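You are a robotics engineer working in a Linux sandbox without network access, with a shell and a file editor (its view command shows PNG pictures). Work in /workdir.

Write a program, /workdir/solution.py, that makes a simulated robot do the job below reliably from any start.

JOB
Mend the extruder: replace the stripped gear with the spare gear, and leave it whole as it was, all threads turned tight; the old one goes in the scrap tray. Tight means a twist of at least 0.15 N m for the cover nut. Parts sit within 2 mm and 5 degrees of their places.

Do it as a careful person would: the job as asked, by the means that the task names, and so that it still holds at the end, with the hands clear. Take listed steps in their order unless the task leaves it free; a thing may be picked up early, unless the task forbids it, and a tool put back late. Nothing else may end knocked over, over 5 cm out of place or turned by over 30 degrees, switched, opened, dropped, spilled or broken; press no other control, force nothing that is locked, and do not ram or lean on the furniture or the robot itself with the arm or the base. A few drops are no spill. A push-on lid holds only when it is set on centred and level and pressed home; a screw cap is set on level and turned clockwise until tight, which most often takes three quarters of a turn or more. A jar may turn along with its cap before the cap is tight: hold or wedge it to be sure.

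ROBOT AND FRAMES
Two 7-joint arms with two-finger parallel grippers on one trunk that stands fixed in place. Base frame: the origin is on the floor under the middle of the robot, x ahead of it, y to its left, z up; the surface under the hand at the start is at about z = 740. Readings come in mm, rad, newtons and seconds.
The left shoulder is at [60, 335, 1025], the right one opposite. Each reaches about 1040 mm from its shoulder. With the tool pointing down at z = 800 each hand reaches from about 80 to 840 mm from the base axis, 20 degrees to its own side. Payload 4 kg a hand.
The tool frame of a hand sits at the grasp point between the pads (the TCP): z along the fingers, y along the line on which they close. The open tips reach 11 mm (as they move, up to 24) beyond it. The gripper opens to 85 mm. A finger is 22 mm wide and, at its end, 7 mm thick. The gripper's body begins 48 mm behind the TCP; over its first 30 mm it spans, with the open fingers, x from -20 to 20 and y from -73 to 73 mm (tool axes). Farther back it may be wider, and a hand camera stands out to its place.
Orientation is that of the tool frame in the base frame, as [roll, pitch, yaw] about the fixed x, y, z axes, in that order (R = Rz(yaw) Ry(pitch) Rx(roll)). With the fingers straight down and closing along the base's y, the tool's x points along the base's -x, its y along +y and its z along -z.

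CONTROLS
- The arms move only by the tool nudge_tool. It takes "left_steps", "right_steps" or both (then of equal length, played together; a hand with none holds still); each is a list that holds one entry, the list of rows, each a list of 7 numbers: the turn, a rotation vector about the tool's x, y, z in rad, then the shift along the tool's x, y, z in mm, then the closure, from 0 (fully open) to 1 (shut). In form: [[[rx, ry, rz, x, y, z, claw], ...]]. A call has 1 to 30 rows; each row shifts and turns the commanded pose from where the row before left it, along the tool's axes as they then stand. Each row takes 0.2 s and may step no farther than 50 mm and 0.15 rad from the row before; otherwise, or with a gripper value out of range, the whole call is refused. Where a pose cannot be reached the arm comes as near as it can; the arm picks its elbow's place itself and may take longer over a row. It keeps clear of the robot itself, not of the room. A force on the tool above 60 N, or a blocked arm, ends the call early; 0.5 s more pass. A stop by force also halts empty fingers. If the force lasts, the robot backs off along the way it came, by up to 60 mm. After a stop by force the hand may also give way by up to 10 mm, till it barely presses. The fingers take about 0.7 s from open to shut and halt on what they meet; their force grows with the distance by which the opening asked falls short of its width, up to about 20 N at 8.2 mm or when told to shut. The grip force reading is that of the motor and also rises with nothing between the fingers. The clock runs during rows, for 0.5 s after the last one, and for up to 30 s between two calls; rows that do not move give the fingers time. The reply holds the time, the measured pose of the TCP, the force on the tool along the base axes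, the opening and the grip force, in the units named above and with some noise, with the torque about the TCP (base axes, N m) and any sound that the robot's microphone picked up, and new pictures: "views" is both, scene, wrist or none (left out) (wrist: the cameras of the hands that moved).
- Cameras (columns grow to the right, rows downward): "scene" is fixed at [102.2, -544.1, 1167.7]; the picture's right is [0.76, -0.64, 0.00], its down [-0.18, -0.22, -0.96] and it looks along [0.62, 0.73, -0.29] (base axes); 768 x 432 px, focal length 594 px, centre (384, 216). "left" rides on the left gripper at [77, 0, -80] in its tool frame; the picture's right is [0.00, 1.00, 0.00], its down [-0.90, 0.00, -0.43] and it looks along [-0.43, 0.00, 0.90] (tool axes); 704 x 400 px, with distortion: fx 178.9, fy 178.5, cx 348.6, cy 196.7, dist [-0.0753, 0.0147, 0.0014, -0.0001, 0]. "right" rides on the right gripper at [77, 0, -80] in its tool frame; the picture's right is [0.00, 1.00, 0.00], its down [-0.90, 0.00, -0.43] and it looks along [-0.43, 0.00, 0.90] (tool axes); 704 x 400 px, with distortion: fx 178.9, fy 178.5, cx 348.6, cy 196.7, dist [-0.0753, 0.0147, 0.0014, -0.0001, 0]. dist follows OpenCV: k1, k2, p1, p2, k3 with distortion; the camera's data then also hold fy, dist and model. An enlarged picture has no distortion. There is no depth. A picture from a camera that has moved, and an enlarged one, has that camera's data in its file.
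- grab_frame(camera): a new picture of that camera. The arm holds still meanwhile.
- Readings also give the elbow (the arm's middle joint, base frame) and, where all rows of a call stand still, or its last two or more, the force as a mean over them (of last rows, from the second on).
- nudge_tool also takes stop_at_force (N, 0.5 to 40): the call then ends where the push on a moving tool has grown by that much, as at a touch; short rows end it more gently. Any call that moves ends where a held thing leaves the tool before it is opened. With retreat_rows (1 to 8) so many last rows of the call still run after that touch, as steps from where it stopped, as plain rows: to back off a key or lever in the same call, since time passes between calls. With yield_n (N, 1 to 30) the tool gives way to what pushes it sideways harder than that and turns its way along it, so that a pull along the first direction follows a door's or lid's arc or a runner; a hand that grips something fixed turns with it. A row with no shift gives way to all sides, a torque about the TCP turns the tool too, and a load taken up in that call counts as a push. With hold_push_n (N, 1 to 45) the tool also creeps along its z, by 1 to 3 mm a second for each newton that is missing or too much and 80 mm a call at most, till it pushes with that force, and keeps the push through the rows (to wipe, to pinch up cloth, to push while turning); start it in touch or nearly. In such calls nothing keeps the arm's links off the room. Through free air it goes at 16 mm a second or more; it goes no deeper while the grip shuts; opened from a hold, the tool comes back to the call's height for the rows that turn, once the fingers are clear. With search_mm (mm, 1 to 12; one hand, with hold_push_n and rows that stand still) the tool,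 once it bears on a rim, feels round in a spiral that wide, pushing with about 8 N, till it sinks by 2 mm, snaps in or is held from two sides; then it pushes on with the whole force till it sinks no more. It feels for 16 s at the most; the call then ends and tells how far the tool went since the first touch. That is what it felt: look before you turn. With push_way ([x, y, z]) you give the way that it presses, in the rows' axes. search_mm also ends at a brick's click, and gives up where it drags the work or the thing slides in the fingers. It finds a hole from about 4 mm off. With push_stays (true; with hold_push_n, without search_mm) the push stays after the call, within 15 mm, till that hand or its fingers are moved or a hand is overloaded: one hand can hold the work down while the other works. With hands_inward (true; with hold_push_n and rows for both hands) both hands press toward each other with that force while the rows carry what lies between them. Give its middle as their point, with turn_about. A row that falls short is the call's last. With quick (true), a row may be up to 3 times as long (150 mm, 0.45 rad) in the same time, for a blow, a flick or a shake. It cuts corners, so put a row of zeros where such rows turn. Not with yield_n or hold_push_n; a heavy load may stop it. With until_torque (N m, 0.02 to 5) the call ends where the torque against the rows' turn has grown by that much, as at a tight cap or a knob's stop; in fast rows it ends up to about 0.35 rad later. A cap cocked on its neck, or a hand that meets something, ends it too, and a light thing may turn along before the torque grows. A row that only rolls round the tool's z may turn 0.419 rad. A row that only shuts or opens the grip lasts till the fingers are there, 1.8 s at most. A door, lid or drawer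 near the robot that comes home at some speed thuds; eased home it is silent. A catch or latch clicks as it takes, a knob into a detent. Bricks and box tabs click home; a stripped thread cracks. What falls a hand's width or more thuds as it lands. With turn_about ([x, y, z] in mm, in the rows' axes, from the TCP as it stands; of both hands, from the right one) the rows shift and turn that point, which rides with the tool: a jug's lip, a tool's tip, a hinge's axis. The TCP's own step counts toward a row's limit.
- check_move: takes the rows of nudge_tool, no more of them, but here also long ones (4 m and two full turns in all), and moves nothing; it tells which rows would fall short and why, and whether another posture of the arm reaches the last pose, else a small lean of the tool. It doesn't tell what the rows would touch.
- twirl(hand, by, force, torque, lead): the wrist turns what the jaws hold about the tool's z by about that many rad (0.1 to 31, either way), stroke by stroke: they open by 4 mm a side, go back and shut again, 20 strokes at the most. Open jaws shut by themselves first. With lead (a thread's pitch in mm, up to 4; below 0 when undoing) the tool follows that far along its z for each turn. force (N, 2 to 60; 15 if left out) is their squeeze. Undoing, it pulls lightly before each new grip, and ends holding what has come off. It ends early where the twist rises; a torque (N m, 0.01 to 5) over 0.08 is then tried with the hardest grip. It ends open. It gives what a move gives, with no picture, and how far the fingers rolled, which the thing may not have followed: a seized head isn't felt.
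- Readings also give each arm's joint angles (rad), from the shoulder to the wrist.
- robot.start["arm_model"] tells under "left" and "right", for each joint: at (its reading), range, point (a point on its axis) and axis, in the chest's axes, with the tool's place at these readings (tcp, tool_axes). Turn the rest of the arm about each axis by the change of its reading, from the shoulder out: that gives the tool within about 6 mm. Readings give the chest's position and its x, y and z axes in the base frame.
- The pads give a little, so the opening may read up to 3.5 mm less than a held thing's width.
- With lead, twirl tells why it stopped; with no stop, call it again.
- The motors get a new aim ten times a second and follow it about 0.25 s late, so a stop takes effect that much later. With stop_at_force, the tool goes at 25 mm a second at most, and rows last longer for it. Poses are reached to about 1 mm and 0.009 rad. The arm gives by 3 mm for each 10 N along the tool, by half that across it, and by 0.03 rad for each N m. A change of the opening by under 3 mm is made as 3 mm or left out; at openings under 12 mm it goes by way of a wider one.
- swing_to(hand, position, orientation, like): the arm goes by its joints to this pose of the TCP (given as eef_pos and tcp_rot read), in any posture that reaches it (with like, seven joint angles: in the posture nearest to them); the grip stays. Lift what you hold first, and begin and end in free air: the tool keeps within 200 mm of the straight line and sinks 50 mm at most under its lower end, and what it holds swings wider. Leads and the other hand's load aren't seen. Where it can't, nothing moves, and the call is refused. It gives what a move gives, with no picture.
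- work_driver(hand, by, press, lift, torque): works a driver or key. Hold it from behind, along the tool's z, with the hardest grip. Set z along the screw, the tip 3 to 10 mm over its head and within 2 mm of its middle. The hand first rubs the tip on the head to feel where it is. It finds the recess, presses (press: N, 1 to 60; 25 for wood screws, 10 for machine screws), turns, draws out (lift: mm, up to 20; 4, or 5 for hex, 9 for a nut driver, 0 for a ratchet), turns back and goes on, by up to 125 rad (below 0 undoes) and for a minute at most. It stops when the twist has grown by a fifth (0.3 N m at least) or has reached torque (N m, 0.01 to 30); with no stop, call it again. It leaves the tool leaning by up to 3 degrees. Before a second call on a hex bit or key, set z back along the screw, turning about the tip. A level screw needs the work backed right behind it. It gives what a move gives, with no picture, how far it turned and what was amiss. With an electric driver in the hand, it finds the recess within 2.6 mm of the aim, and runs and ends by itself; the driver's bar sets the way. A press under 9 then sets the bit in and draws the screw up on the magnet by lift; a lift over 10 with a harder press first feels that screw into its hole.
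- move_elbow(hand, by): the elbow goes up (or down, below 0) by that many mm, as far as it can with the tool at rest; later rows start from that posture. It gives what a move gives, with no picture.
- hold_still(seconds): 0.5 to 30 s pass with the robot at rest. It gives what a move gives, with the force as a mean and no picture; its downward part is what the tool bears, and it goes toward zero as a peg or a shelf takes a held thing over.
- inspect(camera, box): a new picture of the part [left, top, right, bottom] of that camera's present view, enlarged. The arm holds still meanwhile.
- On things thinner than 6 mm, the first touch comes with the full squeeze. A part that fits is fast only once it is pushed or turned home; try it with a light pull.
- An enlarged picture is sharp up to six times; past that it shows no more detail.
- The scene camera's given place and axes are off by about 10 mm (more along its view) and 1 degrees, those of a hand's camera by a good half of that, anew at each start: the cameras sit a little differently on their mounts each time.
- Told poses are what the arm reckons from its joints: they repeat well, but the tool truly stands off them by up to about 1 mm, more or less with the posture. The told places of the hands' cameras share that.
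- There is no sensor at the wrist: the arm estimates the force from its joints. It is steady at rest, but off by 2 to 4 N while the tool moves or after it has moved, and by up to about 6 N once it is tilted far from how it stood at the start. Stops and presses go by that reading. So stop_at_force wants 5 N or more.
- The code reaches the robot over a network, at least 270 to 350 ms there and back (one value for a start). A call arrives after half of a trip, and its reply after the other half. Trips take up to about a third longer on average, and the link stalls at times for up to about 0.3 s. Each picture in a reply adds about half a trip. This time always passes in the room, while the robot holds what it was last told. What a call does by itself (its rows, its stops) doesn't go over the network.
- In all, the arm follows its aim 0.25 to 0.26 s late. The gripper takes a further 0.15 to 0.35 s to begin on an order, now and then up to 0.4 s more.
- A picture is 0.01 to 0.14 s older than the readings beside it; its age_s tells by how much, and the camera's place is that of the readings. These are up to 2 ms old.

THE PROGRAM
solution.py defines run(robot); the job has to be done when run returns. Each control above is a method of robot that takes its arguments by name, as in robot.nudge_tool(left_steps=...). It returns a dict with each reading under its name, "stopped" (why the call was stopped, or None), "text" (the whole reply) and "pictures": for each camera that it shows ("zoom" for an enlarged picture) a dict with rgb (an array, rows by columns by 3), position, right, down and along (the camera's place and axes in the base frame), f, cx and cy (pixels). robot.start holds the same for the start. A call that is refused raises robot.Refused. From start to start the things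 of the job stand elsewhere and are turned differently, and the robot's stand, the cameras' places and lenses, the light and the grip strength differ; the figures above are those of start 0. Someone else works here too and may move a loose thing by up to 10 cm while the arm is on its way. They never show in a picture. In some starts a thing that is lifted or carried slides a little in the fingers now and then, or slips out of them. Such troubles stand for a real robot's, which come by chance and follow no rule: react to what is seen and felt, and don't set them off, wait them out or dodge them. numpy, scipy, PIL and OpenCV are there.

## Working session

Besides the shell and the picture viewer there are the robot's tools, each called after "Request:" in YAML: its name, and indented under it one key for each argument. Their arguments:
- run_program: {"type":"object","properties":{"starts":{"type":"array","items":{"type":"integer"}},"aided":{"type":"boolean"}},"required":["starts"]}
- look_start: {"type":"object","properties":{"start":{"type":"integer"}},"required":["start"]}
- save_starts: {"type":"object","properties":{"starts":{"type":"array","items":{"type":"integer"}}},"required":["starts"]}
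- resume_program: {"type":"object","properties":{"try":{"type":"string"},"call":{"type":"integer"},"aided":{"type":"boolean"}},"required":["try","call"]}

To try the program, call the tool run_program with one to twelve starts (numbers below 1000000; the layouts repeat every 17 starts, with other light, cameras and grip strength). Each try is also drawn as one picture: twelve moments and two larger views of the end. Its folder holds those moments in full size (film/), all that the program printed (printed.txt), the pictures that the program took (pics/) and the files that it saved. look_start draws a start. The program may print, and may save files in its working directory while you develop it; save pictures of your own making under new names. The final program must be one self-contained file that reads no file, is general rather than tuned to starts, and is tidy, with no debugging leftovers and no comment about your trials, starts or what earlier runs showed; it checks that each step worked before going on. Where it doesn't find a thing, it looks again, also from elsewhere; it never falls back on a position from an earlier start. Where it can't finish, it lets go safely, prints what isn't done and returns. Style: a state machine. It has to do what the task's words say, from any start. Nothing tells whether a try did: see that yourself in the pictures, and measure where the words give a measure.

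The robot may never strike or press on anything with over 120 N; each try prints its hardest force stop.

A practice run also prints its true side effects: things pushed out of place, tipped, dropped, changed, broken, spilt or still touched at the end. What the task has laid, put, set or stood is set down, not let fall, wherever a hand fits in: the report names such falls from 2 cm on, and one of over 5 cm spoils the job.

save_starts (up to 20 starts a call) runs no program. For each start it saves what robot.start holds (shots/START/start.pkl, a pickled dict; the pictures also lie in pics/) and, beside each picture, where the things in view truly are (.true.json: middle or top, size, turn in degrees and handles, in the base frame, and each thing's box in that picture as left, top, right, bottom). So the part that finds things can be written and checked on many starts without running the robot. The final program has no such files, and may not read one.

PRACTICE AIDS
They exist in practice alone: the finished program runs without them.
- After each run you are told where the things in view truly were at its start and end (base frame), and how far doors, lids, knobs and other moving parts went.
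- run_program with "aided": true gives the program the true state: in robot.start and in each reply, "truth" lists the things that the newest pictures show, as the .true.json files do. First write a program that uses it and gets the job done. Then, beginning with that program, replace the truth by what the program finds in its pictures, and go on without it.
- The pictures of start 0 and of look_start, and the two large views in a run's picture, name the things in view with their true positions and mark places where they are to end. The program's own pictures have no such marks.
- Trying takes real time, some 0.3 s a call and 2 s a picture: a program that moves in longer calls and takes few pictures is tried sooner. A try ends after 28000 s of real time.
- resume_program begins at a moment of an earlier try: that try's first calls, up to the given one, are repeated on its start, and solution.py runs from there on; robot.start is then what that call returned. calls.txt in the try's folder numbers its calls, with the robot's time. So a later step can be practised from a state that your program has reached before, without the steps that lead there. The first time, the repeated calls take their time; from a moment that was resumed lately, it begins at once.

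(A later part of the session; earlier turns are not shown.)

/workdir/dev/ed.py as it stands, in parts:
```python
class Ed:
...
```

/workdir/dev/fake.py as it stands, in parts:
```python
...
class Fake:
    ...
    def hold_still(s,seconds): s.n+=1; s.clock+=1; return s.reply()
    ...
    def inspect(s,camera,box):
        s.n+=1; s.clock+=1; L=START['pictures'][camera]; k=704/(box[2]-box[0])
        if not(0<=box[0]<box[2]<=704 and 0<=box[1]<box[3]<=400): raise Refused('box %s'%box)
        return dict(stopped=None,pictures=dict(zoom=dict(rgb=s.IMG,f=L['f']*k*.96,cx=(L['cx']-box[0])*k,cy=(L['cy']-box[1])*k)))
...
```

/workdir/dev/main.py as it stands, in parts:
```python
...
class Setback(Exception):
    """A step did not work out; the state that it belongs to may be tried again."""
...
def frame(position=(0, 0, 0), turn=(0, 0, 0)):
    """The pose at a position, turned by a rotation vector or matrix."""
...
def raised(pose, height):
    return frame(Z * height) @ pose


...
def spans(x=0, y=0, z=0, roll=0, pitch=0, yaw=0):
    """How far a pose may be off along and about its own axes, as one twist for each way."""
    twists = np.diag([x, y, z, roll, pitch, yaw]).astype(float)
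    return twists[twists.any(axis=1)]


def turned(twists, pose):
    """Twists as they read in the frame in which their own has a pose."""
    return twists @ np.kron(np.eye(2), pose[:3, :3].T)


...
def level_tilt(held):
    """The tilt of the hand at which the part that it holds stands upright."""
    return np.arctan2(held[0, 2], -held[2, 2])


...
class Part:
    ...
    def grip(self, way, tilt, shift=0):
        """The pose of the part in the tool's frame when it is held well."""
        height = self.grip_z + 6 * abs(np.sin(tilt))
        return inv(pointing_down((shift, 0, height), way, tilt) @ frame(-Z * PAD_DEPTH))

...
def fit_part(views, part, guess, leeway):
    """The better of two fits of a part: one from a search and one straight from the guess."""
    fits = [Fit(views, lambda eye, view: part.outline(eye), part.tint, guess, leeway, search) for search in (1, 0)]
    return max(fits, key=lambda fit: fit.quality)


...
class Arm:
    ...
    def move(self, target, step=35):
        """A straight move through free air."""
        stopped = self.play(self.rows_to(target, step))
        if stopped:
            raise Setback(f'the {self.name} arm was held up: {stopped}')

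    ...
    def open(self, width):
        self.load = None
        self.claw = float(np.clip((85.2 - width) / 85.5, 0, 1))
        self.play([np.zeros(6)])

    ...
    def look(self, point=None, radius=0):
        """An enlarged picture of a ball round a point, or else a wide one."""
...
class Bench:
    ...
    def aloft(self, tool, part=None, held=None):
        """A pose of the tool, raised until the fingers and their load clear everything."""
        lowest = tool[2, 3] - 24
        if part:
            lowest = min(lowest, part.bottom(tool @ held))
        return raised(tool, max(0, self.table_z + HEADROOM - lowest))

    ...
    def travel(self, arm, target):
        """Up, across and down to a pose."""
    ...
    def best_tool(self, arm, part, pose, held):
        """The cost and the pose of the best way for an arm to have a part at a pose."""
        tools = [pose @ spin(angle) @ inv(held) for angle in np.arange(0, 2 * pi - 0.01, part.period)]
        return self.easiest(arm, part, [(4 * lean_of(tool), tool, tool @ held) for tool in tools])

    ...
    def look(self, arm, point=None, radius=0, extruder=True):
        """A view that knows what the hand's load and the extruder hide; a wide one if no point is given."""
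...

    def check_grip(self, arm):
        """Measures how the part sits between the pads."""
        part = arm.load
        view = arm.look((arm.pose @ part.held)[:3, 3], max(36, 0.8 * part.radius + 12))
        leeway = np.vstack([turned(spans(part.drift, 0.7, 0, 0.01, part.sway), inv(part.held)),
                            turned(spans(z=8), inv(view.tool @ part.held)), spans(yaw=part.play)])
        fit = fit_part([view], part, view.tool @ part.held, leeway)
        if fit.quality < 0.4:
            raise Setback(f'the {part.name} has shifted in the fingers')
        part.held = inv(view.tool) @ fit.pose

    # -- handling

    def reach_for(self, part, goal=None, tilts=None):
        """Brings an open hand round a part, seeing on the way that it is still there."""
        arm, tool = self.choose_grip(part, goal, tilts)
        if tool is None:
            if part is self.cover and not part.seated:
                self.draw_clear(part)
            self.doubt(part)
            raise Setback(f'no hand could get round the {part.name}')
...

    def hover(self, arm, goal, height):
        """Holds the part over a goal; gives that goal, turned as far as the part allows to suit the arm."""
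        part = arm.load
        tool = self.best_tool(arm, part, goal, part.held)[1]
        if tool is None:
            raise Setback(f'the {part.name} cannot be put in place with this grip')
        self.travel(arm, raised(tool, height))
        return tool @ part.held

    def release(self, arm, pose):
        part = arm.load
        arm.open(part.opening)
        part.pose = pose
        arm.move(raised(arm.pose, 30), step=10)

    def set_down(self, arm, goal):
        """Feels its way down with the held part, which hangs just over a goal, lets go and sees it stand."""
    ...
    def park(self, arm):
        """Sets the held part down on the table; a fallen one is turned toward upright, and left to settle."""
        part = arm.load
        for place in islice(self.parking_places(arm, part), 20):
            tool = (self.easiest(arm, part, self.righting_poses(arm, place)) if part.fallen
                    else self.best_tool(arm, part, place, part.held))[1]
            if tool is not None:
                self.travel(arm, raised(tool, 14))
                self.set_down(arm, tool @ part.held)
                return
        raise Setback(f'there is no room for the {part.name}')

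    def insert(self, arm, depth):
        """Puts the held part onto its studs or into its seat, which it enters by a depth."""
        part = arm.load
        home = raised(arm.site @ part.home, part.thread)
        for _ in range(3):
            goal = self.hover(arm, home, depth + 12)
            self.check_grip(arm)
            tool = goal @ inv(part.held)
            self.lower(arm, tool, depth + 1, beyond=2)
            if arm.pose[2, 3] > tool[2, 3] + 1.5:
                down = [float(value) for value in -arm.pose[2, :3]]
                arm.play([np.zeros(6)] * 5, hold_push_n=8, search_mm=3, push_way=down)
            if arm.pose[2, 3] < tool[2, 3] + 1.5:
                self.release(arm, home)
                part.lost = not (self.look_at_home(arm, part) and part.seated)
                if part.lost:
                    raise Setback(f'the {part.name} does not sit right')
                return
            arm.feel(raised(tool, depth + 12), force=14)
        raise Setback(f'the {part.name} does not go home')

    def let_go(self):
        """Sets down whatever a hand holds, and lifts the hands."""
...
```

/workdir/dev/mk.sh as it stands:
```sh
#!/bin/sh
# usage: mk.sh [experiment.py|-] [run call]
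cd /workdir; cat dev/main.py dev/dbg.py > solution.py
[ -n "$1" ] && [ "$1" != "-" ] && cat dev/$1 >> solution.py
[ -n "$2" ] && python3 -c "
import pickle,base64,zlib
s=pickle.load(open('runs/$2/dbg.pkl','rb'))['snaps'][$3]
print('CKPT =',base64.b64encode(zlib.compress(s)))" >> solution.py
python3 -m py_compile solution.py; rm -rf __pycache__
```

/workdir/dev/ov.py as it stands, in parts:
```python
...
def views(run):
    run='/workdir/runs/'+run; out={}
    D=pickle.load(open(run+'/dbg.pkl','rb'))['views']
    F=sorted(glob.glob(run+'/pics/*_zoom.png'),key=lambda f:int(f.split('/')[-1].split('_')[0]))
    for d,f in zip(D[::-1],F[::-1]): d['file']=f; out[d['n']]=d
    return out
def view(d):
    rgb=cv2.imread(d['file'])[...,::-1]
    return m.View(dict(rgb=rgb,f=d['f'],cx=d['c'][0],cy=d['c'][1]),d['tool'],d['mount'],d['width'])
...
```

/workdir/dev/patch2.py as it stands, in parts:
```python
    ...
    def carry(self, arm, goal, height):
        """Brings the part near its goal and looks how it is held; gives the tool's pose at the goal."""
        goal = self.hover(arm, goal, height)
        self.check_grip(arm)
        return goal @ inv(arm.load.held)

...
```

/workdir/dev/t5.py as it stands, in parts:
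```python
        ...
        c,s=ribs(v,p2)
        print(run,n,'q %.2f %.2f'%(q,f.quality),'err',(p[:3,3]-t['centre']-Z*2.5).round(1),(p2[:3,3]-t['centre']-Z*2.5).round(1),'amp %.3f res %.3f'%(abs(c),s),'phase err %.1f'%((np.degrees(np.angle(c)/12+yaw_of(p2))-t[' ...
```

```bash
cd /workdir/runs; grep -h "reach_for>lower>feel" 02*/log.txt 03*/log.txt 016*/log.txt 017*/log.txt| wc -l;  grep -H "reach_for>lower>feel" 02*/log.txt 03*/log.txt 016*/log.txt 017*/log.txt | grep "stopped" | cut -c1-220 | head -20
```

```text
581
022_start0/log.txt:109 t374 l recover>take>reach_for>lower>feel {'stop_at_force': 6} [476.5, 106.0, 763.0] y2.41 F [-0.7, -0.4, 1.1] Tz -0.02 w 38.1 0.0 stopped in row 1 (left hand): the force on the tool changed by as m
022_start0/log.txt:110 t375 l recover>take>reach_for>lower>feel {'stop_at_force': 6} [476.6, 105.9, 763.0] y2.41 F [-0.4, -0.5, 1.4] Tz -0.06 w 38.1 0.0 stopped in row 1 (left hand): the force on the tool changed by as m
```

```bash
cd /workdir; cat > solution.py <<'EOF'
import numpy as np
def run(robot):
    r = robot.hold_still(seconds=0.5)
    print(r['right_eef_pos'], r['right_tcp_rot'], r['right_width'])
    r = robot.inspect(camera='right', box=[262, 110, 438, 210])
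    for t in r.get('truth') or []:
        if 'nut' in t['name']: print(t)
EOF
```

```text
(no output)
```

Request:
resume_program:
  try: "033_start37"
  call: 99
  aided: true

```text
start 37: the program ran to its end; ended at 555 s after 2 calls; force stops 0; side effects: ex nut0 is still touched; picture: runs/034_start37/film.png
truly, at the start (base frame, mm): spare gear middle [665.0, 32.0, 759.0], turned -109.0 degrees; extruder cover middle [681.0, -76.0, 825.0], turned -90.0 degrees; cover nut middle [681.0, -31.0, 837.0], turned -90.0 degrees; cover nut middle [681.0, -121.0, 837.0], turned -90.0 degrees; stripped gear middle [681.0, -86.0, 808.0], turned -84.0 degrees; scrap tray top [681.0, 139.0, 744.0], turned 90.0 degrees; scrap tray middle [681.0, 139.0, 749.0], turned -90.0 degrees; yellow fuse middle [655.0, -374.0, 756.0], turned -90.0 degrees
truly, at the end (base frame, mm): spare gear middle [665.0, 32.0, 759.0], turned -109.0 degrees; extruder cover middle [681.0, -76.0, 825.0], turned -90.0 degrees; cover nut middle [559.0, 53.0, 759.0], turned -111.0 degrees; cover nut middle [593.0, -195.0, 747.0], turned -89.0 degrees; stripped gear middle [681.0, -86.0, 808.0], turned -84.0 degrees; scrap tray top [681.0, 139.0, 744.0], turned 90.0 degrees; scrap tray middle [681.0, 139.0, 749.0], turned -90.0 degrees; extruder leaflet middle [906.0, -101.0, 873.0], turned -109.0 degrees; yellow fuse middle [655.0, -374.0, 756.0], turned -90.0 degrees; blue motor driver middle [707.0, -374.0, 759.0], turned -90.0 degrees
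[563.6, 50.1, 780.6] [-3.141, -0.004, 2.62] 21.6
{'name': 'cover nut', 'centre': [560.0, 53.0, 759.0], 'size': [22.0, 22.0, 14.0], 'yaw': -111.0, 'tilt': 77, 'foot_top_z': [743.0, 775.0]}
{'name': 'cover nut', 'centre': [593.0, -195.0, 747.0], 'size': [22.0, 22.0, 14.0], 'yaw': -89.0, 'tilt': 0, 'foot_top_z': [740.0, 754.0]}
```

```bash
cd /workdir/runs/034_start37; ls pics; cp $(ls pics/*zoom.png | tail -1) /workdir/dev/m.png
```

```text
124_zoom.json
124_zoom.png
```

View /workdir/dev/m.png

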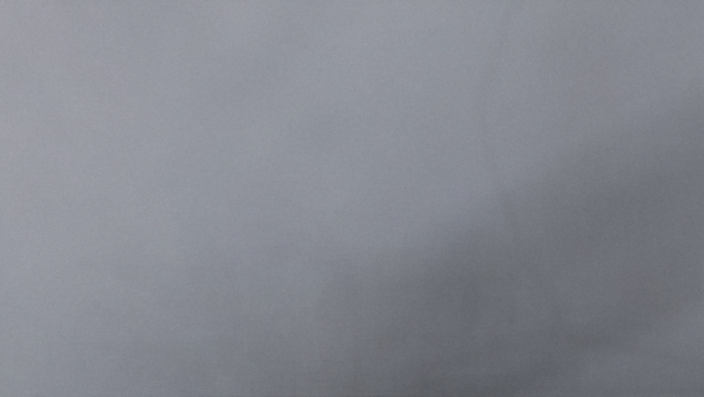

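```bash
cd /workdir/dev; cat > x6.py <<'EOF'
def experiment(job, state):
    arm = job.arms[1]; job.active = arm
    nut = next(n for n in job.nuts if n.seated)
    nut.seated = False
    arm.claw, arm.load, nut.held = 1.0, nut, nut.grip(0.0, 0.0)
    try:
        job.check_grip(arm)
    except Setback as e:
        print(e)
    for t in job.link.truth:
        if 'nut' in t['name']: print(t)
EOF
./mk.sh x6.py 033_start37 79; cat ds.py | head -40
```

```text
import pickle, cv2, numpy as np, glob
STARTS=[1,2,3,4,5,6,7,8,10,12,13,16]
def load(s):
    st,D=pickle.load(open(f'/workdir/runs/013_start{s}/data.pkl','rb'))
    for d in D: d['pic']['rgb']=cv2.imdecode(d['pic']['rgb'],1)
    return st,D
def mont(ims,cols,out,scale=1):
    h=max(i.shape[0] for i in ims); w=max(i.shape[1] for i in ims)
    rows=(len(ims)+cols-1)//cols
    M=np.zeros((rows*h,cols*w,3),np.uint8)
    for k,i in enumerate(ims):
        if i.ndim==2: i=np.dstack([i]*3)
        M[k//cols*h:k//cols*h+i.shape[0],k%cols*w:k%cols*w+i.shape[1]]=i
    if scale!=1: M=cv2.resize(M,None,fx=scale,fy=scale,interpolation=cv2.INTER_AREA)
    cv2.imwrite(out,M[...,::-1])
def tools(D):
    """tool pose of each picture: camera-implied, less that hand's steady offset"""
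    from eng import frame,campose,MN,inv
    off={d['hand']:(campose(d['pic'])@inv(MN))[:3,3]-d['pose'][0] for d in D if d['tag']=='narrow'}
    for d in D:
        T=campose(d['pic'])@inv(MN); T[:3,3]-=off[d['hand']]; d['tool']=T
def rectify(v,c,half,res,z=None):
    from eng import sample
    g=np.arange(-half,half,res); yy,xx=np.meshgrid(g,g)
    P=np.dstack([c[0]+xx,c[1]+yy,np.full_like(xx,c[2])])
    return sample(v.rgb,v.pixels(P))
```

Request:
resume_program:
  try: "033_start37"
  call: 99
  aided: true

```text
start 37: the program ran to its end; ended at 555 s after 2 calls; force stops 0; side effects: ex nut0 is still touched; picture: runs/035_start37/film.png
truly, at the start (base frame, mm): spare gear middle [665.0, 32.0, 759.0], turned -109.0 degrees; extruder cover middle [681.0, -76.0, 825.0], turned -90.0 degrees; cover nut middle [681.0, -31.0, 837.0], turned -90.0 degrees; cover nut middle [681.0, -121.0, 837.0], turned -90.0 degrees; stripped gear middle [681.0, -86.0, 808.0], turned -84.0 degrees; scrap tray top [681.0, 139.0, 744.0], turned 90.0 degrees; scrap tray middle [681.0, 139.0, 749.0], turned -90.0 degrees; yellow fuse middle [655.0, -374.0, 756.0], turned -90.0 degrees
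truly, at the end (base frame, mm): spare gear middle [665.0, 32.0, 759.0], turned -109.0 degrees; extruder cover middle [681.0, -76.0, 825.0], turned -90.0 degrees; cover nut middle [559.0, 53.0, 759.0], turned -111.0 degrees; cover nut middle [593.0, -195.0, 747.0], turned -89.0 degrees; stripped gear middle [681.0, -86.0, 808.0], turned -84.0 degrees; scrap tray top [681.0, 139.0, 744.0], turned 90.0 degrees; scrap tray middle [681.0, 139.0, 749.0], turned -90.0 degrees; extruder leaflet middle [906.0, -101.0, 873.0], turned -109.0 degrees; yellow fuse middle [655.0, -374.0, 756.0], turned -90.0 degrees; blue motor driver middle [707.0, -374.0, 759.0], turned -90.0 degrees
the cover nut has shifted in the fingers
{'name': 'cover nut', 'centre': [560.0, 53.0, 759.0], 'size': [22.0, 22.0, 14.0], 'yaw': -111.0, 'tilt': 77, 'foot_top_z': [743.0, 775.0]}
{'name': 'cover nut', 'centre': [593.0, -195.0, 747.0], 'size': [22.0, 22.0, 14.0], 'yaw': -89.0, 'tilt': 0, 'foot_top_z': [740.0, 754.0]}
clock 554.7 calls 81 pics 1 cpu 0
```

```bash
cd /workdir/dev; cat ../runs/035_start37/log.txt; cat ov.py; python ov.py 035_start37 81
```

```text
      TRUTH spare gear [665.0, 32.0, 759.0] yaw -109.0 tilt 0
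      TRUTH extruder cover [681.0, -76.0, 825.0] yaw -90.0 tilt 0
      TRUTH cover nut [560.0, 53.0, 759.0] yaw -111.0 tilt 77
      TRUTH cover nut [593.0, -195.0, 747.0] yaw -89.0 tilt 0
      TRUTH stripped gear [681.0, -86.0, 808.0] yaw -84.0 tilt 0
      TRUTH scrap tray [681.0, 139.0, 749.0] yaw -90.0 tilt 0
   81 FIT check_grip cover nut q0.32 [563.4  50.  753.4] y-29.9 l0.2 moved [ -0.1  -0.1 -10.7] err [ 3.4 -3.  -8.1] tyaw -111.0 ttilt 77.0
!!! SETBACK the cover nut has shifted in the fingers
import sys, pickle, cv2, numpy as np, glob
import main as m
from ds import mont
PARTS={'cover nut':m.Nut,'cover':m.Cover,'spare gear':m.SpareGear,'stripped gear':m.OldGear,'scrap tray':m.Tray,'extruder':m.NutPair}
def views(run):
    run='/workdir/runs/'+run; out={}
    D=pickle.load(open(run+'/dbg.pkl','rb'))['views']
    F=sorted(glob.glob(run+'/pics/*_zoom.png'),key=lambda f:int(f.split('/')[-1].split('_')[0]))
    for d,f in zip(D[::-1],F[::-1]): d['file']=f; out[d['n']]=d
    return out
def view(d):
    rgb=cv2.imread(d['file'])[...,::-1]
    return m.View(dict(rgb=rgb,f=d['f'],cx=d['c'][0],cy=d['c'][1]),d['tool'],d['mount'],d['width'])
def draw(im,v,part,pose,col=(255,0,255)):
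    rows=part.outline(m.apply(m.inv(pose),v.camera[:3,3])); P=m.apply(pose,rows[:,:3])
    for p,s in zip(v.pixels(P),v.shows(P)):
        cv2.circle(im,tuple(int(round(x*16)) for x in p),14,col if s else (0,120,255),-1,cv2.LINE_AA,4)
def pic(d,fits=True):
    v=view(d); im=np.ascontiguousarray(v.rgb.astype(np.uint8)); t=str(d['n'])
    if fits and d.get('fits'):
        name,g,l,p,q=max(d['fits'],key=lambda f:f[4]); draw(im,v,PARTS[name](name),p); t+=' q%.2f'%q
    cv2.putText(im,t,(5,22),0,.7,(0,255,0),2); return im
if __name__=='__main__':
    ims=[]; fits=True; scale=.9
    for a in sys.argv[1:]:
        if a=='raw': fits=False
        elif a.startswith('x'): scale=float(a[1:])
        elif 'start' in a: V=views(a)
        else: ims.append(pic(V[int(a)],fits))
    mont(ims,min(len(ims),2 if scale>.7 else 3),'m.png',scale)
```

View /workdir/dev/m.png

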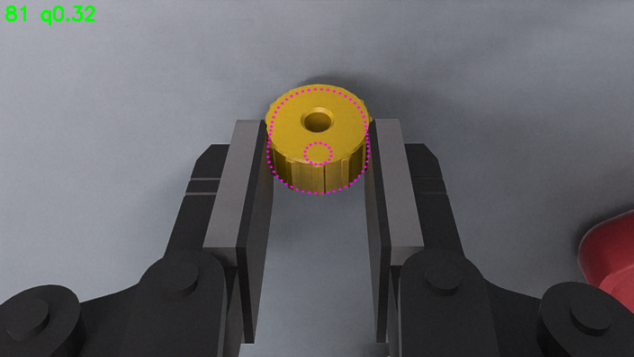

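```bash
cd /workdir/dev; cat > t18.py <<'EOF'
import sys, glob, time, numpy as np
import main as m, ov
from main import *
np.set_printoptions(precision=1, suppress=True)
def fits(view, part, held):
    def fit_held(pivot, drift, sway):
        h = frame(held[:3, 3], Y * pivot) @ frame(-held[:3, 3]) @ held
        leeway = np.vstack([turned(spans(drift, 0.7, 0, 0.01, sway), inv(h)),
                            turned(spans(z=8), inv(view.tool @ h)), spans(yaw=part.play)])
        return fit_part([view], part, view.tool @ h, leeway)
    a = fit_held(0, part.drift, part.sway)
    b = max((fit_held(p, 8, 0.25) for p in np.arange(-4, 5) * 0.4), key=lambda f: f.quality)
    return a, b
runs = sys.argv[1:]
for run in runs:
    try: V = ov.views(run)
    except Exception as e: continue
    for n, d in sorted(V.items()):
        if d['where'].endswith('check_grip') and d['load']:
            name, held = d['load']; part = ov.PARTS[name](name); v = ov.view(d); t = time.time()
            a, b = fits(v, part, held)
            ch = inv(v.tool) @ b.pose
            print(run, n, name, 'q %.2f %.2f' % (a.quality, b.quality), 'pivot %.0f %.0f' % tuple(np.degrees(level_tilt(inv(v.tool) @ f.pose) - level_tilt(held)) for f in (a, b)),
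                  (inv(v.tool) @ a.pose)[:3, 3] - held[:3, 3], ch[:3, 3] - held[:3, 3], '%.1fs' % (time.time() - t), flush=True)
EOF
(OMP_NUM_THREADS=1 python t18.py 035_start37 033_start34 033_start35 033_start36 020_start0 020_start10 020_start11 > f1.txt &  OMP_NUM_THREADS=1 python t18.py 033_start37 033_start38 033_start39 020_start13 020_start14 022_start11 > f2.txt; wait); cat f1.txt f2.txt
```

```text
035_start37 81 cover nut q 0.32 0.73 pivot 0 75 [ 0.  -0.1 10.7] [ 5.3 -0.   5.5] 0.7s
033_start34 201 spare gear q 0.76 0.76 pivot 0 0 [0.4 0.1 0.6] [0.4 0.1 0.6] 1.0s
033_start34 227 cover q 0.88 0.88 pivot -1 -1 [ 0.4 -0.  -0.9] [ 0.5 -0.  -1. ] 1.3s
033_start34 255 cover nut q 0.59 0.61 pivot 0 1 [-0.2 -0.1 -0.1] [-0.8 -0.   0.7] 0.6s
033_start34 320 cover nut q 0.65 0.64 pivot 0 1 [-0.1 -0.1  0.1] [-0.5 -0.   0.6] 0.6s
033_start35 176 spare gear q 0.75 0.75 pivot -0 -0 [-0.2  0.   0.4] [-0.1  0.   0.4] 1.0s
033_start35 215 cover q 0.78 0.78 pivot -0 -0 [ 0.4 -0.1 -0.2] [ 0.4 -0.1 -0.3] 1.3s
033_start35 242 cover nut q 0.59 0.61 pivot 0 2 [-0.1 -0.1  0.4] [-0.8 -0.1  1.3] 0.6s
033_start35 306 cover nut q 0.60 0.63 pivot 0 2 [-0.1 -0.  -0.8] [-0.7 -0.  -0. ] 0.6s
033_start36 175 spare gear q 0.73 0.73 pivot 0 0 [ 0.1 -0.1  0.8] [ 0.1 -0.1  0.8] 1.1s
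033_start36 201 cover q 0.83 0.83 pivot -0 -0 [ 0.3 -0.1  0.1] [ 0.3 -0.1  0. ] 1.4s
033_start36 228 cover nut q 0.71 0.71 pivot -0 1 [-0.2 -0.1  0.5] [-0.6 -0.   1. ] 0.7s
033_start36 292 cover nut q 0.71 0.72 pivot -0 1 [-0.1 -0.   0.3] [-0.5 -0.   0.8] 0.6s
033_start37 234 spare gear q 0.70 0.70 pivot 0 0 [-0.4 -0.1  2. ] [-0.4 -0.1  2. ] 1.1s
033_start37 260 cover q 0.80 0.81 pivot 0 0 [ 1.1 -0.1 -0.2] [ 1.3 -0.1 -0.5] 1.4s
033_start37 287 cover nut q 0.61 0.61 pivot 0 2 [-0.1  0.   0.7] [-0.7 -0.   1.3] 0.6s
033_start37 352 cover nut q 0.58 0.59 pivot -0 0 [-0.2 -0.   0.1] [-0.6  0.   0.7] 0.7s
033_start38 206 spare gear q 0.67 0.67 pivot 1 1 [-1.5  0.3  0.7] [-1.5  0.3  0.8] 1.1s
033_start38 233 cover q 0.77 0.78 pivot -0 -1 [ 0.  -0.  -0.3] [ 0.1 -0.1 -0.5] 1.3s
033_start38 260 cover nut q 0.54 0.55 pivot -0 0 [-0.1  0.   0.1] [-0.7 -0.   0.7] 0.7s
033_start38 333 cover nut q 0.62 0.61 pivot 0 3 [-0.1  0.2 -0.4] [-1.7  0.1  1.5] 0.6s
033_start39 176 spare gear q 0.74 0.74 pivot 0 0 [-0.3 -0.   0. ] [-0.3 -0.   0. ] 1.1s
033_start39 202 cover q 0.79 0.79 pivot -0 -0 [ 0.2 -0.  -0.2] [ 0.2 -0.  -0.2] 1.4s
033_start39 229 cover nut q 0.71 0.72 pivot -0 -0 [-0.2  0.  -0.8] [-0.6  0.  -0.4] 0.6s
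033_start39 301 cover nut q 0.71 0.72 pivot -0 0 [-0. -0.  0.] [-0.1 -0.   0.1] 0.6s
022_start11 243 spare gear q 0.72 0.72 pivot 11 11 [ 0.5 -0.  -1.9] [ 0.5 -0.  -1.9] 1.1s
022_start11 269 cover q 0.80 0.81 pivot -0 -0 [ 0.   0.  -0.2] [ 0.   0.  -0.2] 1.3s
022_start11 296 cover nut q 0.76 0.80 pivot 0 2 [-0.2  0.1  0.4] [-0.8  0.1  1.2] 0.6s
022_start11 400 cover nut q 0.74 0.75 pivot 0 1 [-0.1 -0.1  0.3] [-0.5 -0.1  0.7] 0.6s
```

```bash
cd /workdir/dev; cp main.py main_v6.py; cat ed.py; python - <<'EOF'
from ed import Ed
e = Ed('main.py')
s = open('main.py').read()
old = s[s.index('    def check_grip(self, arm):'):s.index('    # -- handling')]
new = '''    def check_grip(self, arm):
        """Measures how the part sits between the pads; one that has slid far has to be taken anew."""
        part = arm.load
        view = arm.look((arm.pose @ part.held)[:3, 3], max(36, 0.8 * part.radius + 12))

        def fit_held(pivot, drift, sway):
            held = frame(part.held[:3, 3], Y * pivot) @ frame(turn=part.held[:3, :3])
            leeway = np.vstack([turned(spans(drift, 0.7, 0, 0.01, sway), inv(held)),
                                turned(spans(z=8), inv(view.tool @ held)), spans(yaw=part.play)])
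            return fit_part([view], part, view.tool @ held, leeway)

        steady = fit_held(0, part.drift, part.sway)
        slid = max((fit_held(pivot, 8, 0.25) for pivot in np.linspace(-2, 2, 11)), key=lambda fit: fit.quality)
        fit = slid if slid.quality > steady.quality + 0.08 else steady
        if fit.quality > 0.4:
            part.pose, part.held = fit.pose, inv(view.tool) @ fit.pose
        if fit is slid or fit.quality <= 0.4:
            raise Setback(f'the {part.name} has slid in the fingers')

'''
s = s.replace(old, new)
old = s[s.index('    def hover(self, arm, goal, height):'):s.index('    def release(self, arm, pose):')]
new = '''    def carry(self, arm, tool, height):
        """Brings the held part to a height over where a pose of the tool would put it, and gives that goal."""
        part = arm.load
        goal = tool @ part.held
        self.travel(arm, self.aloft(raised(tool, height), part, part.held))
        if not part.fallen:
            self.check_grip(arm)
        arm.move(raised(goal @ inv(part.held), height))
        return goal

    def hover(self, arm, goal, height):
        """Holds the part over a goal; gives that goal, turned as far as the part allows to suit the arm."""
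        part = arm.load
        tool = self.best_tool(arm, part, goal, part.held)[1]
        if tool is None:
            raise Setback(f'the {part.name} cannot be put in place with this grip')
        return self.carry(arm, tool, height)

'''
s = s.replace(old, new)
s = s.replace('''                self.travel(arm, raised(tool, 14))
                self.set_down(arm, tool @ part.held)
''', '''                self.set_down(arm, self.carry(arm, tool, 14))
''')
s = s.replace('''            goal = self.hover(arm, home, depth + 12)
            self.check_grip(arm)
            tool = goal @ inv(part.held)
''', '''            goal = self.hover(arm, home, depth + 12)
            tool = goal @ inv(part.held)
''')
open('main.py', 'w').write(s)
EOF
diff main_v6.py main.py | grep -c '^[<>]'; grep -n "part.pose\|\.pose," main.py | sed -n 1,80p | cut -c1-170
```

```text
class Ed:
    def __init__(s,path='main.py'): s.path=path; s.s=open(path).read()
    def sub(s,a,b):
        assert s.s.count(a)==1,(s.s.count(a),a)
        s.s=s.s.replace(a,b)
    def between(s,a,b,new):
        assert s.s.count(a)==1,(s.s.count(a),a)
        i=s.s.index(a); j=s.s.index(b,i+1)
        s.s=s.s[:i]+new+s.s[j:]
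    def save(s): open(s.path,'w').write(s.s); compile(s.s,s.path,'exec')
39
575:            for guess in (drum.pose, drum.pose @ frame(2 * Z * part.waist, X * pi)):
625:        beyond = norm((self.points(0) - part.pose[:3, 3])[..., :2], axis=2) - part.footprint[:, 1].max()
732:            part.pose, part.lost, self.load = self.pose @ part.held, True, None
796:        return View(reply['pictures']['zoom'], self.pose, self.mount, self.reading('width'))
803:            view = self.look(apply(self.pose, Z * (fingertip(width) - 20)), radius)
817:                fits[view.width] = fit_pads(fit.pose, False)
855:        over = self.aloft(arm.pose, arm.load, arm.load and arm.load.held)
903:        things = [(other.pose, other.boxes) for other in self.parts if other is not part and not other.lost]
950:        axis, middle = part.pose[:3, 2], apply(part.pose, Z * part.waist)
951:        middle[2] = max(middle[2] + 5.5, max(self.table_z, part.bottom(part.pose)) + 13.5)
955:            skew, level = abs(tool[:3, 1] @ axis), level_tilt(inv(tool) @ part.pose)
957:            yield righting + tilt ** 2, tool, part.pose
967:        if part.bottom(part.pose) < self.table_z + 2:
977:                cost, tool = self.best_tool(arm, part, part.pose, held)
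986:        start, points = part.pose[:3, 3], self.plan.points(self.table_z + part.stand)
1044:        part.pose, part.lost = fit.pose, False
1045:        part.seated = (gap(fit.pose, home) < 2.5 and lean_of(fit.pose) < 0.1
1048:            part.pose = raised(home, np.clip(fit.pose[2, 3] - home[2, 3], 0, part.thread))
1053:        if part.pose is not None:
1054:            point = np.array([*part.pose[:2, 3], self.table_z])
1080:                part.pose, part.lost = pose, False
1092:                if gap(arm.pose, view.tool) + abs(arm.pose[2, 3] - view.tool[2, 3]) > 5 or arm is not self.active:
1097:                point = apply(fit.pose, Z * part.waist)
1113:            pose = raised(fit.pose, max(0, self.table_z - cover.bottom(fit.pose)))
1117:                cover.pose, cover.lost = pose if face_up else pose @ frame(turn=X * pi), False
1138:                check = fit_freely(second, part, fit.pose, 5, 4, 0.07)
1144:            part.pose, part.lost = raised(pose, max(0, self.table_z - part.bottom(pose))), False
1150:            if other is part or not (other.lost or other.seated or other.done) and gap(other.pose, part.pose) < 120:
1168:            part.pose, part.held = fit.pose, inv(view.tool) @ fit.pose
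1187:            pose = self.measure(arm, part, part.pose, slack)
1191:            turn = wrapped(yaw_of(pose) - yaw_of(part.pose)) if part.symmetry else 0.0
1192:            tool = frame(pose[:3, 3], Z * turn) @ frame(-part.pose[:3, 3]) @ tool
1193:            part.pose = pose
1206:        points = apply(cover.pose, cover.body)
1224:                arm.play(arm.rows_to(frame(shift) @ arm.pose, 5), hold_push_n=DRAG)
1230:        if gap(arm.pose, tool) > 4:
1240:        held = inv(arm.pose) @ part.pose
1254:        if arm.feel(raised(arm.pose, 26 if gap(part.pose, self.site) < 60 else 6), force=14):
1287:        part.pose = pose
1288:        arm.move(raised(arm.pose, 30), step=10)
1343:                    arm.feel(raised(arm.pose, self.table_z + 10 - arm.pose[2, 3]))
1366:            part.pose, part.seated, part.lost = self.site @ part.home, True, False
1393:        sites = [raised(fit.pose, -self.nuts[0].home[2, 3]) @ spin(way) for way in (0, pi)]
1424:        if part.pose is not None and part.home is not None and gap(part.pose, self.site @ part.home) < 40:
1436:        free = self.room(apply(part.pose, part.body), part) > 3 and part.bottom(part.pose) < self.table_z + 4
1437:        if free and part.pose[2, 2] > np.cos(part.plumb):
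1438:            part.pose = upright(part.pose, self.table_z + part.stand)
1443:        place = apply(inv(self.tray.pose), part.pose[:3, 3])
1481:            pose = self.measure(arm, self.tray, self.tray.pose, 15)
1483:                self.tray.pose, goal = pose, frame((pose @ standing)[:3, 3], goal[:3, :3])
1513:        if arm is not self.active or gap(arm.pose, tool) > 10 or arm.reading('width') < 30:
```

```bash
cd /workdir/dev; python fake.py 0 | tail -5; cat > x6.py <<'EOF'
def experiment(job, state):
    arm = job.arms[1]; job.active = arm
    nut = next(n for n in job.nuts if n.seated)
    nut.seated = False
    arm.claw, arm.load, nut.held = 1.0, nut, nut.grip(0.0, 0.0)
    try:
        job.park(arm)
    except Setback as e:
        print(e); job.setbacks += 1
        job.let_go()
    job.run('unscrew')
EOF
./mk.sh x6.py 033_start37 79
```

```text
seed 6 layout 6 OK calls 340 clock 1363 cpu 1
seed 7 layout 7 OK calls 342 clock 1367 cpu 1
seed 8 layout 8 OK calls 340 clock 1362 cpu 1
seed 12 layout 12 OK calls 341 clock 1367 cpu 1
seed 16 layout 16 OK calls 340 clock 1362 cpu 1
```

Request:
resume_program:
  try: "033_start37"
  call: 99
  aided: true

```text
start 37: the program ran to its end; ended at 1263 s after 267 calls; force stops 0; side effects: none; picture: runs/036_start37/film.png
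truly, at the start (base frame, mm): spare gear middle [665.0, 32.0, 759.0], turned -109.0 degrees; extruder cover middle [681.0, -76.0, 825.0], turned -90.0 degrees; cover nut middle [681.0, -31.0, 837.0], turned -90.0 degrees; cover nut middle [681.0, -121.0, 837.0], turned -90.0 degrees; stripped gear middle [681.0, -86.0, 808.0], turned -84.0 degrees; scrap tray top [681.0, 139.0, 744.0], turned 90.0 degrees; scrap tray middle [681.0, 139.0, 749.0], turned -90.0 degrees; yellow fuse middle [655.0, -374.0, 756.0], turned -90.0 degrees
truly, at the end (base frame, mm): spare gear middle [681.0, -87.0, 808.0], turned -119.0 degrees; extruder cover middle [681.0, -76.0, 825.0], turned -90.0 degrees; cover nut middle [681.0, -31.0, 837.0], turned -149.0 degrees; cover nut middle [681.0, -121.0, 837.0], turned -117.0 degrees; stripped gear middle [681.0, 139.0, 763.0], turned -156.0 degrees; scrap tray top [681.0, 139.0, 744.0], turned 90.0 degrees; yellow fuse middle [655.0, -374.0, 756.0], turned -90.0 degrees; red fuse middle [655.0, -419.0, 756.0], turned -90.0 degrees; wireless module middle [655.0, -464.0, 754.0], turned -90.0 degrees; blue motor driver middle [707.0, -374.0, 759.0], turned -90.0 degrees; gold motor driver middle [707.0, -419.0, 759.0], turned -90.0 degrees; scrap tray middle [681.0, 139.0, 749.0], turned -90.0 degrees; blue motor driver middle [707.0, -464.0, 759.0], turned -90.0 degrees
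the cover nut has slid in the fingers
The extruder is mended.
clock 1262.6 calls 346 pics 46 cpu 21
```

```bash
cd /workdir/dev; sed -n 1,75p ../runs/036_start37/log.txt | grep -v "FIT fit_held" | cut -c1-170 | head -50; grep "FIT fit_held" ../runs/036_start37/log.txt | awk '{k=$1; if(!(k in s)){s[k]=$0; n[++c]=k}} END{for(i=1;i<=c;i++) print s[n[i]]}' | cut -c1-170; grep NUT ../runs/036_start37/log.txt | tr '\n' ';' | sed 's/   NUT//g'
```

```text
80 t555 r park>carry>travel>rise>move  [563.5, 49.8, 886.1] y-0.52 F [0.4, 0.0, -0.4] Tz -0.07 w 21.6 25.6  
81 t556 r park>carry>travel>move  [554.8, 62.3, 885.3] y-0.53 F [-0.2, 0.1, 0.3] Tz -0.1 w 21.6 25.8  
      TRUTH spare gear [665.0, 32.0, 759.0] yaw -109.0 tilt 0
      TRUTH extruder cover [681.0, -76.0, 825.0] yaw -90.0 tilt 0
      TRUTH cover nut [551.0, 65.0, 864.0] yaw -112.0 tilt 77
      TRUTH cover nut [593.0, -195.0, 747.0] yaw -89.0 tilt 0
      TRUTH stripped gear [681.0, -86.0, 808.0] yaw -84.0 tilt 0
      TRUTH scrap tray [681.0, 139.0, 749.0] yaw -90.0 tilt 0
!!! SETBACK the cover nut has slid in the fingers
84 t560 r let_go>park>carry>travel>rise>move  [554.5, 62.7, 894.5] y-0.53 F [0.3, 0.2, -0.9] Tz -0.18 w 21.6 26.0  
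85 t562 r let_go>park>carry>travel>move  [531.2, 74.5, 884.0] y-1.05 F [-2.3, 2.1, -2.7] Tz -0.22 w 21.6 25.4  
86 t564 r let_go>park>carry>move  [533.1, 74.9, 776.6] y-1.04 F [-1.5, 2.9, -1.9] Tz 0.04 w 21.6 25.9  
87 t566 r let_go>park>set_down>feel {'stop_at_force': 6} [531.5, 74.3, 763.5] y-1.05 F [-1.4, 1.4, -1.3] Tz -0.09 w 21.6 26.6 stopped in row 6 (right hand): the force on 
88 t568 r let_go>park>set_down>release>open  [531.5, 74.4, 763.5] y-1.05 F [-1.5, 1.6, -1.8] Tz -0.1 w 38.8 0.0  
89 t569 r let_go>park>set_down>release>move  [531.7, 74.3, 793.4] y-1.05 F [-2.7, 1.7, -3.4] Tz -0.32 w 38.8 0.1  
90 t571 r let_go>rise>move  [532.8, 73.5, 885.4] y-1.05 F [-2.3, 1.8, -2.6] Tz -0.21 w 38.8 0.0  
=== RECOVER after call 90
91 t574 r recover>find_again>search>travel>move  [552.7, 92.4, 939.8] y-0.30 F [0.4, -1.2, 0.5] Tz -0.03 w 38.8 0.0  
      TRUTH cover nut [525.0, 85.0, 747.0] yaw -117.0 tilt 0
   93 SPOTS cover nut [[594, -198], [526, 84]]
   95 FIT anyhow cover nut q0.85 [527.1  83.5 743. ] y-143.8 l13.0 moved [-0.   0.1  0.5] err [ 2.1 -1.5 -6.5] tyaw -117.0 ttilt 0.0
96 t581 r recover>find_again>search>spot_anyhow>examine>close_views>travel>move  [525.6, 84.2, 884.4] y-0.30 F [1.6, 1.0, 0.7] Tz 0.01 w 38.8 0.1  
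97 t582 r recover>find_again>search>spot_anyhow>examine>close_views>travel>move  [526.4, 84.2, 827.9] y-0.30 F [0.1, -1.0, 0.5] Tz -0.07 w 38.8 0.1  
100 t585 r recover>find_again>search>spot_anyhow>examine>close_views>travel>rise>move  [525.6, 83.9, 884.5] y-0.30 F [1.0, 0.1, -0.7] Tz -0.05 w 38.8 0.0  
101 t587 r recover>find_again>search>spot_anyhow>examine>close_views>travel>wind_to>roll  [526.0, 84.0, 884.2] y-1.90 F [1.8, -0.6, -0.5] Tz -0.02 w 38.8 0.1  
102 t588 r recover>find_again>search>spot_anyhow>examine>close_views>travel>move  [526.3, 83.7, 884.2] y-1.90 F [1.5, -0.5, -0.6] Tz -0.03 w 38.8 0.0  
103 t590 r recover>find_again>search>spot_anyhow>examine>close_views>travel>move  [526.0, 84.4, 828.3] y-1.91 F [0.4, -0.1, -0.9] Tz 0.01 w 38.8 0.0  
   99 FIT anyhow cover nut q0.76 [525.5  84.9 748.8] y-36.0 l1.1 moved [ 0.   0.  -0.1] err [ 0.5 -0.1 -0.7] tyaw -117.0 ttilt 0.0
   105 FIT anyhow cover nut q0.75 [524.2  84.6 749. ] y-117.0 l0.9 moved [ 3.2  7.3 11.2] err [-0.8 -0.4 -0.5] tyaw -117.0 ttilt 0.0
   EXAMINE cover nut True [524.2  84.6 749.8] y-117.0 l0.9 up 1.00
=== STATE unscrew after call 105
=== STATE lift_cover after call 105
106 t596 r lift_cover>take>reach_for>rise>move  [526.2, 84.7, 884.3] y-1.91 F [0.8, 0.1, -0.8] Tz -0.11 w 38.8 0.0  
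107 t598 r lift_cover>take>reach_for>open  [526.2, 84.8, 884.4] y-1.91 F [0.7, 0.2, -0.2] Tz -0.11 w 41.6 0.1  
108 t600 r lift_cover>take>reach_for>travel>move  [681.0, -75.4, 883.4] y-1.57 F [1.3, -0.3, -0.6] Tz -0.09 w 41.6 0.0  
   110 FIT measure cover q0.76 [680.7 -76.2 826.4] y90.1 l0.0 moved [-0.1  0.2  1.2] err [-0.3 -0.2  1.4] tyaw -90.0 ttilt 0.0
111 t603 r lift_cover>take>reach_for>move  [681.2, -76.5, 881.8] y-1.57 F [0.3, 0.5, -0.7] Tz -0.06 w 41.6 0.0  
   113 FIT measure cover q0.72 [680.9 -76.1 826.6] y90.1 l0.0 moved [0.2 0.1 0.3] err [-0.1 -0.1  1.6] tyaw -90.0 ttilt 0.0
114 t606 r lift_cover>take>reach_for>lower>move  [680.2, -75.5, 872.3] y-1.57 F [1.4, 0.4, 0.1] Tz -0.03 w 41.6 0.0  
115 t608 r lift_cover>take>reach_for>lower>move  [681.1, -76.0, 868.3] y-1.57 F [1.1, 0.5, 0.1] Tz 0.05 w 41.6 0.0  
116 t610 r lift_cover>take>reach_for>lower>feel {'stop_at_force': 6} [681.1, -76.4, 850.4] y-1.57 F [1.0, 0.7, 0.1] Tz -0.01 w 41.6 0.1  
117 t611 r lift_cover>take>reach_for>lower>feel {'stop_at_force': 6} [680.6, -75.9, 846.3] y-1.57 F [1.5, -0.9, 0.6] Tz -0.01 w 41.6 0.1  
118 t613 r lift_cover>take>grasp>shut  [680.7, -75.8, 846.2] y-1.57 F [1.4, -0.9, 0.5] Tz -0.01 w 32.1 25.9  
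121 t618 r lift_cover>take>lift>feel {'stop_at_force': 14} [681.2, -75.9, 872.5] y-1.57 F [0.8, 0.7, -1.5] Tz -0.21 w 32.1 26.1  
122 t619 r lift_cover>take>lift>rise>move  [680.5, -75.9, 884.1] y-1.57 F [2.2, -0.1, -1.9] Tz -0.17 w 32.1 25.9  
123 t621 r lift_cover>park>carry>travel>move  [509.6, -75.6, 884.9] y-1.57 F [2.9, -0.1, -0.1] Tz -0.11 w 32.1 26.0  
      TRUTH extruder cover [510.0, -76.0, 863.0] yaw -90.0 tilt 0
126 t626 r lift_cover>park>carry>move  [510.7, -76.2, 779.2] y-1.58 F [1.3, 0.0, 0.1] Tz -0.05 w 32.1 26.1  
127 t628 r lift_cover>park>set_down>feel {'stop_at_force': 6} [510.3, -75.7, 766.2] y-1.58 F [0.6, -0.8, 0.1] Tz -0.05 w 32.1 25.3 stopped in row 7 (right hand): the forc
128 t630 r lift_cover>park>set_down>release>open  [510.4, -75.7, 766.2] y-1.57 F [1.1, -0.4, -0.1] Tz -0.07 w 41.2 0.0  
   83 FIT fit_held cover nut q0.31 [554.5  62.6 858.7] y-30.3 l0.2 moved [ -0.1  -0.1 -10.6] err [ 3.5 -2.4 -7.8] tyaw -112.0 ttilt 77.0
   125 FIT fit_held cover q0.78 [510.  -75.5 864.4] y90.2 l0.1 moved [-0.   0.2 -0.3] err [0.  0.5 1.4] tyaw -90.0 ttilt 0.0
   153 FIT fit_held stripped gear q0.53 [680.6 140.9 878.4] y12.5 l0.6 moved [-0.   0.1 -0.7] err [-0.4  0.9 -0.6] tyaw -155.0 ttilt 0.0
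   181 FIT fit_held spare gear q0.69 [680.3 -85.6 879. ] y-12.7 l0.1 moved [-0.2  0.  -0.6] err [-0.7  0.4  0. ] tyaw -120.0 ttilt 1.0
   207 FIT fit_held cover q0.84 [681.4 -75.9 863. ] y90.3 l0.3 moved [-0.1  0.3 -1.8] err [-0.6  0.1  2. ] tyaw -90.0 ttilt 1.0
   234 FIT fit_held cover nut q0.59 [ 680.1 -121.2  868.4] y-30.0 l0.2 moved [ 0.1 -0.  -0.3] err [ 0.1 -0.2 -0.1] tyaw -89.0 ttilt 1.0
   298 FIT fit_held cover nut q0.60 [681.5 -31.7 868.5] y-120.3 l0.2 moved [ 0.1 -0.1 -0.4] err [ 0.5 -0.7  0. ] tyaw -121.0 ttilt 1.0
 height 4.6 ribs 0.6; height 2.1 ribs -7.9; height 0.3 ribs 0.9; height -0.3 ribs 0.1; height -0.8 ribs 1.7; height -0.7 ribs 3.4; height -0.9 ribs 2.4; height 4.7 ribs -0.2; height 2.2 ribs -0.8; height 0.0 ribs -10.1; height -0.3 ribs 0.5; height -0.8 ribs 0.7; height -0.4 ribs 1.8; height -0.4 ribs 0.0;
```

```bash
cd /workdir/dev; python ov.py 036_start37 153 181 207 234
```

```text
(no output)
```

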